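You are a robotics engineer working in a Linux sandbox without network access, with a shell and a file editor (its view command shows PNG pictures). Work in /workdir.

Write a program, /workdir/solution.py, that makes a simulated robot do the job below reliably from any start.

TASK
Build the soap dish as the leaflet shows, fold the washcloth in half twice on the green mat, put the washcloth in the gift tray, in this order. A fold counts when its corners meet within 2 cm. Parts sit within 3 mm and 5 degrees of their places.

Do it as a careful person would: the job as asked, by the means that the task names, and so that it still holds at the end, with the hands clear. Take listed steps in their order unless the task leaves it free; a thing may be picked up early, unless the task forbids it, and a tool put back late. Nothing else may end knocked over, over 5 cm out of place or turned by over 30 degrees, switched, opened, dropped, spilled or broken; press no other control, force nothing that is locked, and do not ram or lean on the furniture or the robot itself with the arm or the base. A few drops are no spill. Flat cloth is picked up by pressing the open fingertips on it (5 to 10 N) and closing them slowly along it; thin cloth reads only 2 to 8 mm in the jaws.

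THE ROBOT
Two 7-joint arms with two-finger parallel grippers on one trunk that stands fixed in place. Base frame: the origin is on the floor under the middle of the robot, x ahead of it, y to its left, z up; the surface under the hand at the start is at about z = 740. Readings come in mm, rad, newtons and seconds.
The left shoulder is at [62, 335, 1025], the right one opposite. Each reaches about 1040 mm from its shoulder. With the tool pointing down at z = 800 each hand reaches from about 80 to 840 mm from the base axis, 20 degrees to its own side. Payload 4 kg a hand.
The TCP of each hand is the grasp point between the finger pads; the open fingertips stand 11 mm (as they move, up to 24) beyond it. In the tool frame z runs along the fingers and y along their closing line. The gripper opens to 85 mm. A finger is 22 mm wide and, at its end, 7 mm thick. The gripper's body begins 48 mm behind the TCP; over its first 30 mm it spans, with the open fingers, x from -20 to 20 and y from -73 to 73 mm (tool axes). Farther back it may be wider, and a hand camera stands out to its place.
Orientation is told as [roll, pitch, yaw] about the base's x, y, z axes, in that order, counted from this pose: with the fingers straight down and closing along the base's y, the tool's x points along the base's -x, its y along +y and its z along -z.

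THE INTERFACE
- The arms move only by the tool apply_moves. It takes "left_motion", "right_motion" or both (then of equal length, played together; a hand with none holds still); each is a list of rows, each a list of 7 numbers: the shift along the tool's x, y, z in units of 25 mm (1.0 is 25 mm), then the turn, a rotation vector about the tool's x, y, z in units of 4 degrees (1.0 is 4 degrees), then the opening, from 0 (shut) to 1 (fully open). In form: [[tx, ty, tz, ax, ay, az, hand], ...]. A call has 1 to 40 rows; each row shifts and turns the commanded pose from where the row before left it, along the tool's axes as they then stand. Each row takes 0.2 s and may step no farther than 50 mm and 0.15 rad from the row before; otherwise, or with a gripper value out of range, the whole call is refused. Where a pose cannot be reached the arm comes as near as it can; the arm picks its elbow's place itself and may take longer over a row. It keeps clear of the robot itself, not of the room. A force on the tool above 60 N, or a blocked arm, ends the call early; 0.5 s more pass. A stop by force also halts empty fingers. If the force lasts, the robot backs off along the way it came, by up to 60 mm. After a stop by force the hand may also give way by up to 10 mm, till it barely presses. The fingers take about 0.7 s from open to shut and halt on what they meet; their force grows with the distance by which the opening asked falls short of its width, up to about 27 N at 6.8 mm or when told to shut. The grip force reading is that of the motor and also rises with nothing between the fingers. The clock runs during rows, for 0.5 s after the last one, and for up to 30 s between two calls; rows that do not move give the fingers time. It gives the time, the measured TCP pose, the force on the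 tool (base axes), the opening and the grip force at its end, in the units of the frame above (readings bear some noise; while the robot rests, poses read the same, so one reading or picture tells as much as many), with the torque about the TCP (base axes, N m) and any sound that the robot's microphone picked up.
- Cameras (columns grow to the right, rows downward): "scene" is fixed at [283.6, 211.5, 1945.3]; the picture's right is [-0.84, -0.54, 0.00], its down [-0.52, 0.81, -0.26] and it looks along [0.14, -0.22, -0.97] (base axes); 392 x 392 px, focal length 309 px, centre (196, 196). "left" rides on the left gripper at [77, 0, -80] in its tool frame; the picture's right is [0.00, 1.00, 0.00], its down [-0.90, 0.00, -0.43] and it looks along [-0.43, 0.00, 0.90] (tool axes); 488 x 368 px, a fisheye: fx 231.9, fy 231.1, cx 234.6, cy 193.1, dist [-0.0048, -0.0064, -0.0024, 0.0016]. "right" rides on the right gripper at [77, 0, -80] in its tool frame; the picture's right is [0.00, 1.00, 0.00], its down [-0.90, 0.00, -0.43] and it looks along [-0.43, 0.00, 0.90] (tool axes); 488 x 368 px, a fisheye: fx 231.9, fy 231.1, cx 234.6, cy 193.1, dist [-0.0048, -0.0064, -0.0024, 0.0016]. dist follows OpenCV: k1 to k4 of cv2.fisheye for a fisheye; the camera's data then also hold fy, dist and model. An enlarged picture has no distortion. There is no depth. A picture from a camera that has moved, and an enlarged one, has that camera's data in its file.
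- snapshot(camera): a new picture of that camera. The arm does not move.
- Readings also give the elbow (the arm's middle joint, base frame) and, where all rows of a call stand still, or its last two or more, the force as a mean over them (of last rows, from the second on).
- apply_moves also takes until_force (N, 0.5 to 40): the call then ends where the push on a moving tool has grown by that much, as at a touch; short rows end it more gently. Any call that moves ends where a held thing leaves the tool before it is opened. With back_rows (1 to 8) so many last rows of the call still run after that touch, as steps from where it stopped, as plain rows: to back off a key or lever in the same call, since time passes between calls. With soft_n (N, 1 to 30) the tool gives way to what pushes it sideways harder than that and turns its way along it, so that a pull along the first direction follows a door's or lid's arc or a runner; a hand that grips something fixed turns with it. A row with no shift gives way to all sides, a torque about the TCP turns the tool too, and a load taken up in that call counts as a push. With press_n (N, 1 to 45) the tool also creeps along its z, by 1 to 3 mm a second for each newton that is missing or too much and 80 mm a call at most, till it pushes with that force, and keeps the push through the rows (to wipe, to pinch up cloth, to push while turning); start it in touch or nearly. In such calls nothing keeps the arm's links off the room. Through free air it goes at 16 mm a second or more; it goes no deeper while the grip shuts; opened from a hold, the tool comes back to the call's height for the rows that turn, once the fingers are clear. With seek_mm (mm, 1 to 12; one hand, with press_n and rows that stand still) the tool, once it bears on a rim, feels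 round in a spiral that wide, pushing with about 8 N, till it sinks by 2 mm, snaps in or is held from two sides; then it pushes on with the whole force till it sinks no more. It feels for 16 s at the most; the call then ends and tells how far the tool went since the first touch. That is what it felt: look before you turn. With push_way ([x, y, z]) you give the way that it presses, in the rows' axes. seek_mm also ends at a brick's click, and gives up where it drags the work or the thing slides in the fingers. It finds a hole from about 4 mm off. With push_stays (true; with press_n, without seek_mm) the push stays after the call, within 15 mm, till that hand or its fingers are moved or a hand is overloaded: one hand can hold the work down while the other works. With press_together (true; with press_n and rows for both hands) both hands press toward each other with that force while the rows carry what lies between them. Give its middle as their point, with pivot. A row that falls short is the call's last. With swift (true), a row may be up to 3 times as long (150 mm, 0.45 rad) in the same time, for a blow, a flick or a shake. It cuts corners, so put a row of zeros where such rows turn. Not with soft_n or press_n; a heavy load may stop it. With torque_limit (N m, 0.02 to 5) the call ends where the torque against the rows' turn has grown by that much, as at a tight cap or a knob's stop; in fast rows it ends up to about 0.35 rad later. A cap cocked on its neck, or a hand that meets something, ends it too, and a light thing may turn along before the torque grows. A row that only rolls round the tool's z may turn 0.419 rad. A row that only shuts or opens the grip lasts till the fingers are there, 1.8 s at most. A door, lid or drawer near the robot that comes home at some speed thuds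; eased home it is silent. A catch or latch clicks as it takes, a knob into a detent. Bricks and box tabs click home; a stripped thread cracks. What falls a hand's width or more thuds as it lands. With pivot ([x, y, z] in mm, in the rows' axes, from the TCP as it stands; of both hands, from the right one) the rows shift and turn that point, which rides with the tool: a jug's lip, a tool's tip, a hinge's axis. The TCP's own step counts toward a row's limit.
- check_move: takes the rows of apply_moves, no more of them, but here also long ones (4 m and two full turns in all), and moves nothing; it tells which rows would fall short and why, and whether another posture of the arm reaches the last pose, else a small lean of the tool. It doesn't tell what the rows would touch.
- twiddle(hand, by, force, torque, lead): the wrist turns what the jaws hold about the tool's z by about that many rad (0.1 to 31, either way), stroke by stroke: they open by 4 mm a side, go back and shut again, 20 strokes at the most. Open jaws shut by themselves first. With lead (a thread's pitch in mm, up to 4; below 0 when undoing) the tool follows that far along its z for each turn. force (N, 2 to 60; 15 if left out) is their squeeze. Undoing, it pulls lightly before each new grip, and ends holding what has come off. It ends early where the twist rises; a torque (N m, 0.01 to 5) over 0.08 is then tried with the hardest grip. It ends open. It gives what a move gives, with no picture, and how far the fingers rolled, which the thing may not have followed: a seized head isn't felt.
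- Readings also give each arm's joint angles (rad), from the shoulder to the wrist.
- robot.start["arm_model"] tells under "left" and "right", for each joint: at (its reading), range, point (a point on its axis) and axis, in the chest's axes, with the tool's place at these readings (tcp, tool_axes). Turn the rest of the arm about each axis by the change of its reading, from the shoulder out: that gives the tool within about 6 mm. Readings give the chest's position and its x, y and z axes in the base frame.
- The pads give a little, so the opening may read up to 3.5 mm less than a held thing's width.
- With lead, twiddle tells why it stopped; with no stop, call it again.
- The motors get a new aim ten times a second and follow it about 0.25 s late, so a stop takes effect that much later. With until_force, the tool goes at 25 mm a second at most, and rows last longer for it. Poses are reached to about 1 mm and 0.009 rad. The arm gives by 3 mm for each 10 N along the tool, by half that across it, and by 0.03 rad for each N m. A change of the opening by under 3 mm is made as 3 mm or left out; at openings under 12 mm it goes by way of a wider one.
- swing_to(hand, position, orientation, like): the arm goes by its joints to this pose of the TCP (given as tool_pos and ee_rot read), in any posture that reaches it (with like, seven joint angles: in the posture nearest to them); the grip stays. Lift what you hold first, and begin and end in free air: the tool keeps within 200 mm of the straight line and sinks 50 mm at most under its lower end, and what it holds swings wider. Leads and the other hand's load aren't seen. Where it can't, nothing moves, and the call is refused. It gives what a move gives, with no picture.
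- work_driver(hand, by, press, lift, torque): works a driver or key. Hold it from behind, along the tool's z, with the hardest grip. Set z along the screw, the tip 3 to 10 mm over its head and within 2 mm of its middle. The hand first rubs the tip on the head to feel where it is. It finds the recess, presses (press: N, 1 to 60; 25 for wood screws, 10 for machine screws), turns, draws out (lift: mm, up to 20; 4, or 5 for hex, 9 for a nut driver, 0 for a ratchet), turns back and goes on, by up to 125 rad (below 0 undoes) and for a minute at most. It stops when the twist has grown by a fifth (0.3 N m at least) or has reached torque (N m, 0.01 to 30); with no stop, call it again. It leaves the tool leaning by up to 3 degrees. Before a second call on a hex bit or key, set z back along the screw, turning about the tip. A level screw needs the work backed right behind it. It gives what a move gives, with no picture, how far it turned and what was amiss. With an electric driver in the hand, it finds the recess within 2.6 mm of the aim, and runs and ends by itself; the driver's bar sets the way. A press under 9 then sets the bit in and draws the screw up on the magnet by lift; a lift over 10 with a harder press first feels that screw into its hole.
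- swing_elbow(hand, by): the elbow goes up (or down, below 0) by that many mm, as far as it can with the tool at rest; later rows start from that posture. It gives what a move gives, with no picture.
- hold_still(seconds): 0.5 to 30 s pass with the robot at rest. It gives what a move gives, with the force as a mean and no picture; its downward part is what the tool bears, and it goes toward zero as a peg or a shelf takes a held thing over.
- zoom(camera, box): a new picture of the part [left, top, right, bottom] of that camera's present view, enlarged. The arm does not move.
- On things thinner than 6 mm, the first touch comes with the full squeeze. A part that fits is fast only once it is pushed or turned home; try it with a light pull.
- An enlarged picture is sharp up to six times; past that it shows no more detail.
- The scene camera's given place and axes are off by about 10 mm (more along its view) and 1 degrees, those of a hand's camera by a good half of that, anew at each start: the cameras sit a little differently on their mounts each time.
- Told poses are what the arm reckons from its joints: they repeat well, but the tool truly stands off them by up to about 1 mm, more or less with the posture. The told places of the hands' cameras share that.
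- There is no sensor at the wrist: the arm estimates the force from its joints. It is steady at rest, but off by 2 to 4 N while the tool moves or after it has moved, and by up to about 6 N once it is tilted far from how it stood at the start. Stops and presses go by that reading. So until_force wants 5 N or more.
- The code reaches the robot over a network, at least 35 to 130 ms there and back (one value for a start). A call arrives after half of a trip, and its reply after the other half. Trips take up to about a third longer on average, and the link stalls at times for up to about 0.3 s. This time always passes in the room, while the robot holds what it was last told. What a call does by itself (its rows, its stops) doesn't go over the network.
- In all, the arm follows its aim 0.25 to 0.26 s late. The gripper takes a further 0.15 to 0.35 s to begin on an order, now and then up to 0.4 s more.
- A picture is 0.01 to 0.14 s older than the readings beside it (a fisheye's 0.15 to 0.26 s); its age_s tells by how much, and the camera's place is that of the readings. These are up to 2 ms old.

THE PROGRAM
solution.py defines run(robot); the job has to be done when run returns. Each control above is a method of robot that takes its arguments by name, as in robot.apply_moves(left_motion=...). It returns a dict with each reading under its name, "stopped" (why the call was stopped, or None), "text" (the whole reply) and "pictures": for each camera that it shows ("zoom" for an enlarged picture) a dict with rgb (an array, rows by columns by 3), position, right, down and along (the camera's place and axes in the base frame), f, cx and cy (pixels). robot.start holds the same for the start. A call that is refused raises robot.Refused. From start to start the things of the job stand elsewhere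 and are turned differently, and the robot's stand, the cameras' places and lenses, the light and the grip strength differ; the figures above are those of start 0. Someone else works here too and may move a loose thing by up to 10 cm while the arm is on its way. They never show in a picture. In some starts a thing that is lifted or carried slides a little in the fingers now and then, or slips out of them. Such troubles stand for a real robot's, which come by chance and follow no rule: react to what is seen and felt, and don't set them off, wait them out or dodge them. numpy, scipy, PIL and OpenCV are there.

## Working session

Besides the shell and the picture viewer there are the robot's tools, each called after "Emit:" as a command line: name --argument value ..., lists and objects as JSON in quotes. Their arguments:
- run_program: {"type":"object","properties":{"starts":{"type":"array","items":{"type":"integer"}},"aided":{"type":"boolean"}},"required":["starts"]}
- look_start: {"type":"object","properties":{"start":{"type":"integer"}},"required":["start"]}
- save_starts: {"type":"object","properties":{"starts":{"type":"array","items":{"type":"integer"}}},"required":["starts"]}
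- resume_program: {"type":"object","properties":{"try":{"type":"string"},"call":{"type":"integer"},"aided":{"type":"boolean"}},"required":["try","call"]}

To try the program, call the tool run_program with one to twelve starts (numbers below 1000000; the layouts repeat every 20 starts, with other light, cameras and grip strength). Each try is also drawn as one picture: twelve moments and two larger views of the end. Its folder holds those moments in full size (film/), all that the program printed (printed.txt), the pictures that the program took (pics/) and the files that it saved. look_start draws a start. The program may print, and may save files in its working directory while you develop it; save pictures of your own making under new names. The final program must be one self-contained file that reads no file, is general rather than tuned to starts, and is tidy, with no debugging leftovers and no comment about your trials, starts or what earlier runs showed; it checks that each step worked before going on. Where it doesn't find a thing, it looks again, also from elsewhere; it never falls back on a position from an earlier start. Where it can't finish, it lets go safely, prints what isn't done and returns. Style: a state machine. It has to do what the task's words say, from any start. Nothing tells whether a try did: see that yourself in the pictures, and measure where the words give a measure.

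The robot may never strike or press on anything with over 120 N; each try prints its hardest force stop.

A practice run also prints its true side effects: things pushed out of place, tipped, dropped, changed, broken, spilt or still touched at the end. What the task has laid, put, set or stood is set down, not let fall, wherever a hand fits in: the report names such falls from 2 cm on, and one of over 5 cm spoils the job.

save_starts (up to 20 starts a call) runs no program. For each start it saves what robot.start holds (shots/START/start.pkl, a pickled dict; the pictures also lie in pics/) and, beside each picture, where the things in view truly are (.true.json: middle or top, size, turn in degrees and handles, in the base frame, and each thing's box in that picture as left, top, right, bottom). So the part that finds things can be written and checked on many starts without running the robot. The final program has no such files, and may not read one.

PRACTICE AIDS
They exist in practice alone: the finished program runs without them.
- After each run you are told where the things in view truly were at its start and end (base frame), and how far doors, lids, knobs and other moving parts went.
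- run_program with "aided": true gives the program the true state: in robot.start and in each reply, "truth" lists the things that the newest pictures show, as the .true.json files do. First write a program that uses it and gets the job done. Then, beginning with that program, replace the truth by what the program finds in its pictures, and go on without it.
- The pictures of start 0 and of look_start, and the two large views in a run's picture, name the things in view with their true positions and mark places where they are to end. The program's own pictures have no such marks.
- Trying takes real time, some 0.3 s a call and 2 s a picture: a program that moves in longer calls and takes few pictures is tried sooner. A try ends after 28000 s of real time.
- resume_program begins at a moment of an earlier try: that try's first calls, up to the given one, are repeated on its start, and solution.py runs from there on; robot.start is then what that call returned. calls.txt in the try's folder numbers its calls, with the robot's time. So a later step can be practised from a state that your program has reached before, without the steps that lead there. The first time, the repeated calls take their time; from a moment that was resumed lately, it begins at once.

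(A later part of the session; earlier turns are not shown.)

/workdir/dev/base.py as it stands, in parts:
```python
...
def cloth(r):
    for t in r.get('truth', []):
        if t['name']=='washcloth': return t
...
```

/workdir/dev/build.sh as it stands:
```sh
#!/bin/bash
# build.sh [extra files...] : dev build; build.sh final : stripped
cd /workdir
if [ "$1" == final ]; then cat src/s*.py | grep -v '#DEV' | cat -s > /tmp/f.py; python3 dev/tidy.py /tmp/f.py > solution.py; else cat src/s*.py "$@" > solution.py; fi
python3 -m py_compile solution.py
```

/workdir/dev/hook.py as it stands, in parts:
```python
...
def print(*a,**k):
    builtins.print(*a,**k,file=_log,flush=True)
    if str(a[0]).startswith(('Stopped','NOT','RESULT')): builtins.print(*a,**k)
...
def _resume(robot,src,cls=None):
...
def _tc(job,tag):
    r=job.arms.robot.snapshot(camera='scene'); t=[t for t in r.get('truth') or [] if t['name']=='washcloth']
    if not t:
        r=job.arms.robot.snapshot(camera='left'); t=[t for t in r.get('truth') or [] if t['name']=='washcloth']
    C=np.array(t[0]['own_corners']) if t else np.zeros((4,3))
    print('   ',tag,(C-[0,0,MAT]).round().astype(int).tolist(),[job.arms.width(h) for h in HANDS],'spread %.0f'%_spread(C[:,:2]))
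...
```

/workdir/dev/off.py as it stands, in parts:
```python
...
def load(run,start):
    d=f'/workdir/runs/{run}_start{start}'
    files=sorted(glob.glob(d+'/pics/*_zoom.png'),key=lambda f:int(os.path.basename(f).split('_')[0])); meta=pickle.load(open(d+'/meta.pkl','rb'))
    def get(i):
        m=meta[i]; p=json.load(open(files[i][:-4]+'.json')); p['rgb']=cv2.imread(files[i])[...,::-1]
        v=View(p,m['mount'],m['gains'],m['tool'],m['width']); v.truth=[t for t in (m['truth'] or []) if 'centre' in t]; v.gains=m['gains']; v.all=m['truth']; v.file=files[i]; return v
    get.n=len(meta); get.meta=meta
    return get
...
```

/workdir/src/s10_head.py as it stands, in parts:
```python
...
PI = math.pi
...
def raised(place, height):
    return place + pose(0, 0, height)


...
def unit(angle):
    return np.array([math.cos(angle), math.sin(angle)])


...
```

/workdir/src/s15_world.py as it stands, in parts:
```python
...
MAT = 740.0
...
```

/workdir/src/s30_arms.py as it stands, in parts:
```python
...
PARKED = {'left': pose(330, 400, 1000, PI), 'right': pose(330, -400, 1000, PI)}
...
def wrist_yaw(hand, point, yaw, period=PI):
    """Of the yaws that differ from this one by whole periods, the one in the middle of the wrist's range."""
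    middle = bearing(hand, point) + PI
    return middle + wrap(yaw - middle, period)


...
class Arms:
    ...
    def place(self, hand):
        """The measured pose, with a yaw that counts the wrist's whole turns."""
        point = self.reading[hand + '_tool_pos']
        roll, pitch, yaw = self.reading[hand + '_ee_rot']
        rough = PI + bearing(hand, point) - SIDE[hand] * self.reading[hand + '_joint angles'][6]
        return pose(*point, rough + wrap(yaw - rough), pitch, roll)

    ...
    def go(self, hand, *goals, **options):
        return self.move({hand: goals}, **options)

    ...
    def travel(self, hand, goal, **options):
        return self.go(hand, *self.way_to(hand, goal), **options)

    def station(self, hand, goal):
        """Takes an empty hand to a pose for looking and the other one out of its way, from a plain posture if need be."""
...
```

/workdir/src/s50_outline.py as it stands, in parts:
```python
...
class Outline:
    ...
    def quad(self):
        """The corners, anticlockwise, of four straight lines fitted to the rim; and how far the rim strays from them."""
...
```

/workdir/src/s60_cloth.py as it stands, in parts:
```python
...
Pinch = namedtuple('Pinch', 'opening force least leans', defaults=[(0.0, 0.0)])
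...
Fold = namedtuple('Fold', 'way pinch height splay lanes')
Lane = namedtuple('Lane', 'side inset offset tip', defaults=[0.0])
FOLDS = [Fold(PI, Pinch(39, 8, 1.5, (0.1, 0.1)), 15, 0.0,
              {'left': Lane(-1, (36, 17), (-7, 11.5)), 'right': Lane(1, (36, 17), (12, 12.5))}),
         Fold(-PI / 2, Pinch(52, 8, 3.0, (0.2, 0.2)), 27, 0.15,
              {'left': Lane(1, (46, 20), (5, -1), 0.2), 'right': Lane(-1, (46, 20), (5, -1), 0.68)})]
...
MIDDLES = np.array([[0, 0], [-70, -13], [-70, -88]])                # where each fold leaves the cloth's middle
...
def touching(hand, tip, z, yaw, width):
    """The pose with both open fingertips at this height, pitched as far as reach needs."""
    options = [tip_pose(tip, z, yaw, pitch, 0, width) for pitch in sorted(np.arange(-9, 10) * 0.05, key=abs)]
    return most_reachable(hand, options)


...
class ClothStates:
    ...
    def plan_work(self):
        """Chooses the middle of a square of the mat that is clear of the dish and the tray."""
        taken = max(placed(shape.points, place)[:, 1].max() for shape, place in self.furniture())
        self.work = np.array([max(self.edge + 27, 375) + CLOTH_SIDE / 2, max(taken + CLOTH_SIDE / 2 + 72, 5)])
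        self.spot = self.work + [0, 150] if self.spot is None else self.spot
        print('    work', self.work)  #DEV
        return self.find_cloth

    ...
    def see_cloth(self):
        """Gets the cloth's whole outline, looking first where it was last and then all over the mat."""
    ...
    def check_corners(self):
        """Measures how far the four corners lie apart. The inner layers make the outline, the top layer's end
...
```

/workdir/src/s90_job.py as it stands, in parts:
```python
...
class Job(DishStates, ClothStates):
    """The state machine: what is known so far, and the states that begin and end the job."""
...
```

View /workdir/v/a.png

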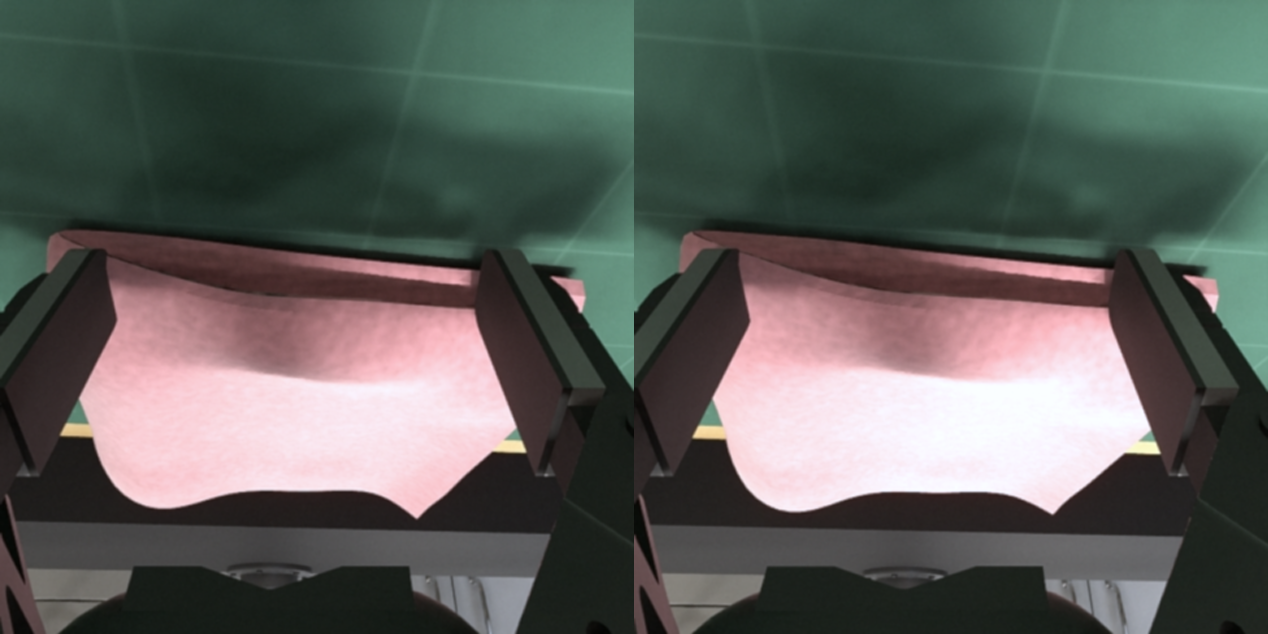

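```bash
cd /workdir; cat > dev/e10.py <<'EOF'

def run(robot):
    j=_resume(robot,'062_start123'); j.empty=[]; j.folds=2; j.visits['find_cloth']=1; j.done={'dish'}; a=j.arms
    j.spot=j.work+MIDDLES[2]; j.open_end=unit(-0.75*PI)
    j.see_cloth(); _tc(j,'RESULT before')
    a.station('left',PARKED['left'])
    c=j.cloth.quad()[0]; corner=c[np.argmax(c@j.open_end)]
    for off,force,secs in (([24,18],10,12),([24,18],25,2),([24,12],25,12)):
        tip=corner+off; yaw=wrist_yaw('right',tip,0)
        p=touching('right',tip,MAT+10,yaw,20)
        a.travel('right',raised(p,60),width=20,rest=1); a.go('right',p,step=5,until_force=8)
        a.go('right',a.place('right'),press_n=force,rest=8); a.reading=robot.hold_still(seconds=secs); _tc(j,'RESULT pressed')
        a.go('right',raised(p,60),step=10); _tc(j,'RESULT after')
    a.reading=robot.hold_still(seconds=10); _tc(j,'RESULT later')
EOF
bash dev/build.sh dev/hook.py dev/e10.py
```

```text
(no output)
```

Emit:
resume_program --try "062_start123" --call 196 --aided true

```text
start 123: the program ran to its end; ended at 377 s after 30 calls; force stops 0; side effects: none; picture: runs/065_start123/film.png
truly, at the start (base frame, mm): soap dish frame middle [434.0, -207.0, 748.0], turned -100.0 degrees; wooden slat middle [574.0, -157.0, 754.0], turned 178.0 degrees; wooden slat middle [573.0, -195.0, 754.0], turned 178.0 degrees; wooden slat middle [572.0, -233.0, 754.0], turned 178.0 degrees; wooden slat middle [571.0, -271.0, 754.0], turned 178.0 degrees; wooden slat middle [570.0, -309.0, 754.0], turned 178.0 degrees; wooden slat middle [569.0, -347.0, 754.0], turned 178.0 degrees; violet soap bar middle [664.0, -255.0, 757.0], turned -92.0 degrees; washcloth middle [597.0, 313.0, 760.0], its own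 corners [[641.0, 257.0, 743.0], [552.0, 315.0, 743.0], [521.0, 425.0, 749.0], [722.0, 326.0, 745.0]], 41% lying open; green mat top [734.0, -30.0, 740.0], turned 90.0 degrees; gift tray top [617.0, -253.0, 745.0], turned -92.0 degrees; gift tray middle [617.0, -253.0, 752.0], turned -92.0 degrees
truly, at the end (base frame, mm): soap dish frame middle [434.0, -209.0, 748.0], turned -100.0 degrees; wooden slat middle [436.0, -196.0, 759.0], turned 170.0 degrees; wooden slat middle [427.0, -247.0, 759.0], turned 170.0 degrees; wooden slat middle [441.0, -171.0, 759.0], turned 170.0 degrees; wooden slat middle [446.0, -145.0, 759.0], turned 171.0 degrees; wooden slat middle [432.0, -221.0, 759.0], turned 170.0 degrees; wooden slat middle [424.0, -273.0, 759.0], turned 170.0 degrees; violet soap bar middle [436.0, -208.0, 780.0], turned -100.0 degrees; washcloth middle [440.0, 0.0, 752.0], its own corners [[375.0, -57.0, 743.0], [375.0, -55.0, 771.0], [377.0, -67.0, 755.0], [377.0, -67.0, 749.0]], 28% lying open; green mat top [734.0, -30.0, 740.0], turned 90.0 degrees; gift tray top [617.0, -253.0, 745.0], turned -92.0 degrees; gift tray middle [617.0, -253.0, 752.0], turned -92.0 degrees
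```

```bash
cd /workdir; cat runs/065_start123/log.txt | cut -c1-200
```

```text
    work [531.    89.72]
plan_work
      [view 0]
    RESULT before [[376, -50, 3], [376, -48, 30], [378, -59, 15], [376, -60, 9]] [85.3, 85.3] spread 12
    RESULT pressed [[376, -49, 2], [378, -48, 21], [378, -58, 10], [376, -59, 5]] [85.3, 20.4] spread 11
    RESULT after [[376, -50, 3], [376, -48, 32], [377, -59, 15], [376, -61, 9]] [85.3, 20.1] spread 13
    RESULT pressed [[376, -48, 1], [379, -46, 19], [378, -56, 8], [376, -58, 4]] [85.3, 21.8] spread 12
  !! stopped in row 6 (right hand): the held thing left the tool; the commanded pose is now the measured one
    RESULT after [[375, -53, 3], [375, -51, 30], [377, -62, 15], [376, -63, 9]] [85.3, 20.1] spread 12
    RESULT pressed [[375, -52, 1], [376, -50, 15], [377, -59, 7], [376, -61, 3]] [85.3, 22.4] spread 11
  !! stopped in row 6 (right hand): the held thing left the tool; the commanded pose is now the measured one
    RESULT after [[375, -57, 3], [375, -55, 31], [377, -67, 15], [377, -67, 9]] [85.3, 19.7] spread 12
    RESULT later [[375, -57, 3], [375, -55, 31], [377, -67, 15], [377, -67, 9]] [85.3, 19.7] spread 12
```

```bash
cd /workdir; python3 - <<'EOF'
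import glob,pickle,os,numpy as np,collections
out=collections.OrderedDict()
for d in sorted(glob.glob('runs/0*_start*')):
    try: M=pickle.load(open(d+'/meta.pkl','rb'))
    except Exception: continue
    last=None
    for m in M:
        for t in m.get('truth') or []:
            if t['name']=='washcloth':
                C=np.array(t['own_corners']); S=np.linalg.norm(C[:,None,:2]-C[None,:,:2],axis=-1).max()
                if S<45 and C[:,2].min()<752:
                    z=np.sort(C[:,2]); k=f'{z[3]-z[0]:.0f}/{S:.0f}'
                    if last is None or np.abs(C-last).max()>6: out.setdefault(d[5:8],[]).append(k)
                    last=C
for r,v in out.items(): print(r,' '.join(v))
EOF
ls runs/030_start*/ | head -20
```

```text
024 12/42 15/32 12/39 12/42 14/43
025 13/44
026 21/29
028 24/19
029 18/26
030 23/12 29/18 23/17 23/15 23/17 24/13
031 23/15
032 23/15 18/23
033 23/15 21/34
034 23/15 31/23
035 23/15 27/17
036 23/15 30/17
037 23/15 22/15
038 18/39 18/39 25/16 30/14 27/18 23/21 23/18 29/19 23/16 25/37 21/30 25/20 28/18 23/18 21/20 21/20 25/18 23/18 19/19 21/21 28/16 25/15 16/31 18/27 23/27 20/20 19/16 23/18 21/17 23/24 25/17 22/17 24/21 24/19 30/15 22/30 25/32 24/30
040 24/19 21/19 23/21 18/19 17/21 20/28 20/28 15/29 21/17 36/32 21/23 20/27
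041 27/17 27/23 28/26 26/13 18/22 26/22 27/24 26/19 17/25 25/20 27/13
042 33/31 26/13 31/25 28/22 29/20 24/19 34/30 33/35 34/31 29/16 34/28 34/25 33/35 25/31 32/23
043 25/25 33/22 27/24 32/27 28/15 30/14 32/38 32/38
045 18/15 17/37 15/35 26/16 28/17 24/19 28/17 23/22 21/20 29/14 30/19 20/13 28/15 27/17 18/29
046 23/19 26/20 25/24 28/22 27/22 23/17 20/20 23/22 25/21 29/20 18/20 22/25 18/23 31/18 23/33 23/36 16/37 22/39 19/33 24/33 23/36 15/25 23/17 30/17 28/15 21/26 23/31 20/27 26/21 27/17 25/17
047 22/16 21/31 31/15 28/20 25/19 23/15 22/16 21/21 24/16 27/23 18/28 26/18 27/17 26/21 28/24 26/19 20/17 24/21 24/24 22/11 23/16 22/15 21/19 20/22 21/17 20/14 24/17 22/20
048 27/19 29/36 29/36 25/25 28/14 32/36 23/28 28/11 30/34 23/13 22/38 22/40 22/13 28/34 18/40 20/18 23/16 24/16 23/20 23/30
049 29/19 28/18 26/21 25/22 27/20 27/22 28/22 26/21 26/26 28/19 26/15 25/22 25/29 28/29 27/27 30/18 27/16 27/18 29/18 25/18 25/17 26/22 27/21 27/19 26/24 25/20 28/19 24/16 26/16 28/20 31/16 30/17 29/16 26/22 21/21
050 31/22 28/17 19/35 31/17 30/16 20/14 31/16 29/17 25/16 25/21 25/21 29/22 27/18 31/22 17/39 27/15 33/13 29/18 27/17 27/17 27/16 31/19
051 23/19 27/18 25/13 25/18 27/13 27/12 27/17 26/15 27/20 24/17 25/18 27/15 25/19 25/21 30/15 30/10 26/14 25/17 26/14 27/15 28/11 24/21 26/20 20/21
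062 27/21 25/35 26/12 27/13 28/15 29/13 28/17 29/12 30/11 26/12 26/13 28/16 26/15 28/17 30/12 27/16 27/14 27/13 26/15 26/17 25/13 22/16 27/12 27/11 26/13 28/12 32/17 26/20 27/14 29/13 28/13 27/9
064 27/12
065 27/12
runs/030_start0/:
c0.png
c1.png
c2.png
c3.png
c4.png
calls.txt
film
film.png
log.txt
meta.pkl
pics
printed.txt
snap.png
solution.py

runs/030_start1/:
c0.png
c1.png
c2.png
```

```bash
cd /workdir; for r in 030_start0 038_start* 040_start* 045_start44 046_start49 047_start64 048_start74 049_start84; do f=$(ls -d runs/$r | head -1); echo "== $f"; grep -A4 "^FOLDS" $f/solution.py | cut -c1-170 | grep -v "^MIDDLES\|^$\|^CORNERS"; grep -n "unclasp(HANDS" $f/solution.py; done 2>/dev/null | head -70; sed -n '183,193p' runs/062_start123/calls.txt; sed -n '189,205p' runs/062_start123/log.txt | cut -c1-150
```

```text
== runs/030_start0
FOLDS = [Fold(0.0, Pinch(39, 8, 1, 2.5), 36, 0.1, 42, {'left': (17, -13), 'right': (-17, -7)}),
         Fold(-PI / 2, Pinch(52, 8, 1, 6.5), 46, 0.2, 52, {'left': (42, 0)})]
def tip_pose(tip, z, yaw, pitch=0.0, roll=0.0, width=0.0):
== runs/038_start0
FOLDS = [Fold(0.0, Pinch(44, 8, 1.8), 32, 0.1, 31, {'left': (17, -10), 'right': (-17, -4)}),
         Fold(-PI / 2, Pinch(52, 8, 6.0), 46, 0.2, 50, {'left': (42, 0)})]
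== runs/040_start10
FOLDS = [Fold(0.0, Pinch(8, 1.8, [(40, 0.1), (30, 0.12), (24, -0.45), (0, -0.3)]), 34, 36, 0.1, {'left': (17, -12), 'right': (-17, -6)}),
         Fold(-PI / 2, Pinch(8, 3.5, [(52, 0.2), (42, 0.24), (32, -0.4), (0, -0.3)]), 46, 50, 0.1, {'left': (42, 6)})]
--
FOLDS[:]=F1[START%3],F2[START%2]
== runs/045_start44
FOLDS = [Fold(0.0, Pinch(39, 8, 1.5, 0.1), 15, 0.0,
              {'left': Lane(1, (36, 17), (0, -11)), 'right': Lane(-1, (36, 17), (3, -9))}),
         Fold(-PI / 2, Pinch(52, 8, 3.0, 0.2), 27, 0.15,
              {'left': Lane(1, (46, 20), (-2, 0)), 'right': Lane(-1, (46, 20), (-2, 0))})]
ARC = [(0.15, 0.24), (0.4, 0.37), (0.58, 0.36), (1.0, 0.0)]         # a fold's way ahead and up, as shares of its length
--
FOLDS[1]=F2[START%3]
== runs/046_start49
FOLDS = [Fold(0.0, Pinch(39, 8, 1.5, 0.1), 15, 0.0,
              {'left': Lane(1, (36, 17), (-2, -13)), 'right': Lane(-1, (36, 17), (3, -12))}),
         Fold(-PI / 2, Pinch(52, 8, 3.0, 0.2), 27, 0.15,
              {'left': Lane(1, (46, 20), (-2, 0)), 'right': Lane(-1, (46, 20), (-2, 0))})]
ARC = [(0.15, 0.24), (0.4, 0.37), (0.58, 0.36), (1.0, 0.0)]         # a fold's way ahead and up, as shares of its length
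--
FOLDS[1]=F2[START%4]
PV=[(Pinch(62,10,5,0.3),(46,0),0),(Pinch(78,10,5,0.28),(60,0),0),(Pinch(56,10,5,0.3),(46,-26),PI/4)]
def pick_pack(n):
    global PACK_PINCH,PACK_INSET,PACK_SLANT
    PACK_PINCH,PACK_INSET,PACK_SLANT=PV[(START+n)%3]; print('    variant',(START+n)%3)
== runs/047_start64
FOLDS = [Fold(0.0, Pinch(39, 8, 1.5, 0.1), 15, 0.0,
              {'left': Lane(1, (36, 17), (2, -12)), 'right': Lane(-1, (36, 17), (12, -11))}),
         Fold(-PI / 2, Pinch(52, 8, 3.0, 0.2), 27, 0.15,
              {'left': Lane(1, (46, 20), (6, 3)), 'right': Lane(-1, (46, 20), (6, 3))})]
ARC = [(0.15, 0.24), (0.4, 0.37), (0.58, 0.36), (1.0, 0.0)]         # a fold's way ahead and up, as shares of its length
1419:        return self.unclasp(HANDS, way)
== runs/048_start74
FOLDS = [Fold(0.0, Pinch(39, 8, 1.5, 0.1), 15, 0.0,
              {'left': Lane(1, (36, 17), (2, -12)), 'right': Lane(-1, (36, 17), (12, -11))}),
         Fold(-PI / 2, Pinch(52, 8, 3.0, 0.2), 27, 0.15,
              {'left': Lane(1, (46, 20), (6, 3)), 'right': Lane(-1, (46, 20), (6, 3))})]
ARC = [(0.15, 0.24), (0.4, 0.37), (0.58, 0.36), (1.0, 0.0)]         # a fold's way ahead and up, as shares of its length
1419:        return self.unclasp(HANDS, way)
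== runs/049_start84
FOLDS = [Fold(PI, Pinch(39, 8, 1.5, (0.1, 0.1)), 15, 0.0,
              {'left': Lane(-1, (36, 17), (3, 11)), 'right': Lane(1, (36, 17), (13, 10))}),
         Fold(-PI / 2, Pinch(52, 8, 3.0, (0.2, 0.2)), 27, 0.15,
              {'left': Lane(1, (46, 20), (6, -3)), 'right': Lane(-1, (46, 20), (6, -3))})]
ARC = [(0.15, 0.24), (0.4, 0.37), (0.58, 0.36), (1.0, 0.0)]         # a fold's way ahead and up, as shares of its length
1423:        return self.unclasp(HANDS, way)
183 269.4 s apply_moves
184 273.1 s apply_moves
185 273.3 s zoom
186 280.0 s apply_moves
187 280.1 s zoom
188 280.2 s zoom
189 282.5 s apply_moves
190 283.8 s apply_moves
191 285.3 s apply_moves
192 288.3 s apply_moves
193 289.7 s apply_moves
find_cloth 269.4
      [view 54]
    cloth 1 1 [451.  76.] area 0.506 [130. 275. 129. 271.] 4.0
    TRUE open 0.52 [-2 10 -9] [  0  10 -14]
fold 273.1
    lies [-11.  -0.] 0.08
      [view 55]
    agrees 106 1.0
      [view 56]
    agrees 73 1.0
    touch [(np.float64(4.0), 2.3), (np.float64(3.0), 1.4)]
    pinch [(np.float64(1.6), 8.2, 8.5), (np.float64(1.0), 7.4, 8.2)]
    lifted [8.5, 6.8]
    pinched [8.5, 6.8]
    down [8.2, 6.8]
    open [72.1, 72.1]
find_cloth 298.2
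```

```bash
cd /workdir; grep -l "START" dev/e*.py | head; grep -h "START *=" dev/*.py | head -3; cat > dev/e11.py <<'EOF'

def F2(opening,inset,leans,height=27,force=8,tips=(0.2,0.68),off=5):
    return Fold(-PI/2,Pinch(opening,force,3.0,leans),height,0.15,{'left':Lane(1,(inset,20),(off,-1),tips[0]),'right':Lane(-1,(inset,20),(off,-1),tips[1])})
VAR=[F2(52,46,(0.2,0.5),tips=(0.5,0.98)),F2(40,34,(0.25,0.25)),F2(66,60,(0.16,0.16)),F2(80,70,(0.14,0.4),tips=(0.4,0.88)),F2(52,46,(0.2,0.2),height=45,off=0),F2(52,46,(0.2,0.2),force=4.5)]
def run(robot):
    k=int(os.environ.get('X',0)) if False else None
    j=Job(robot); j.empty=[]
    def inspect_dish():
        j.plan_work(); k=PICK[int(round(j.edge/50)),int(round(j.tray[1]/25))] if False else None
        return j.plan_work
    key=int(abs(robot.start['left_tool_pos'][0]*10+robot.start['right_tool_pos'][1]*10))
    tr=[t for t in robot.start['truth'] if t['name']=='gift tray'][0]; c=tr.get('centre') or tr['top']
    k=min(TRAYS,key=lambda q:abs(q[0]-c[0])+abs(q[1]-c[1]))[2]; FOLDS[1]=VAR[k]; print('    variant',k)
    j.inspect_dish=inspect_dish; j.check_corners=lambda:None; j.check_corners.__name__='end'
    sh=j.shake_out
    def shake_out(): return None if j.visits.get('fold',0)>=2 else sh()
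    oo=j.open_out
    def open_out(): return None if j.visits.get('fold',0)>=2 else oo()
    j.shake_out=shake_out; j.open_out=open_out
    j.run(j.get_ready); print('RESULT',k,getattr(j,'last',''))
EOF
python3 - <<'EOF'
import glob,pickle
T={}
for d in sorted(glob.glob('/workdir/runs/0[456]*_start*')):
    s=int(d.split('start')[-1])%20
    if s in T: continue
    try: M=pickle.load(open(d+'/meta.pkl','rb'))
    except Exception: continue
    for m in M:
        t=[t for t in m.get('truth') or [] if t['name']=='gift tray']
        if t: T[s]=(t[0].get('centre') or t[0]['top'])[:2]; break
L=[0,2,3,6,9,12,13,14,15,18,1,8]
open('/workdir/dev/e11.py','a').write('TRAYS=%r\n'%[(*T[s],i%6) for i,s in enumerate(L)])
print([(s,T[s]) for s in L])
EOF
bash dev/build.sh dev/hook.py dev/e11.py
```

```text
dev/e6.py
START=int(os.getcwd().split('start')[-1])
START=int(os.getcwd().split('start')[-1])
START=int(os.getcwd().split('start')[-1])
[(0, [634.0, -307.0]), (2, [632.0, -412.0]), (3, [617.0, -254.0]), (6, [649.0, -310.0]), (9, [589.0, -304.0]), (12, [649.0, -269.0]), (13, [574.0, -305.0]), (14, [604.0, -417.0]), (15, [569.0, -312.0]), (18, [585.0, -361.0]), (1, [556.0, -300.0]), (8, [530.0, -407.0])]
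```

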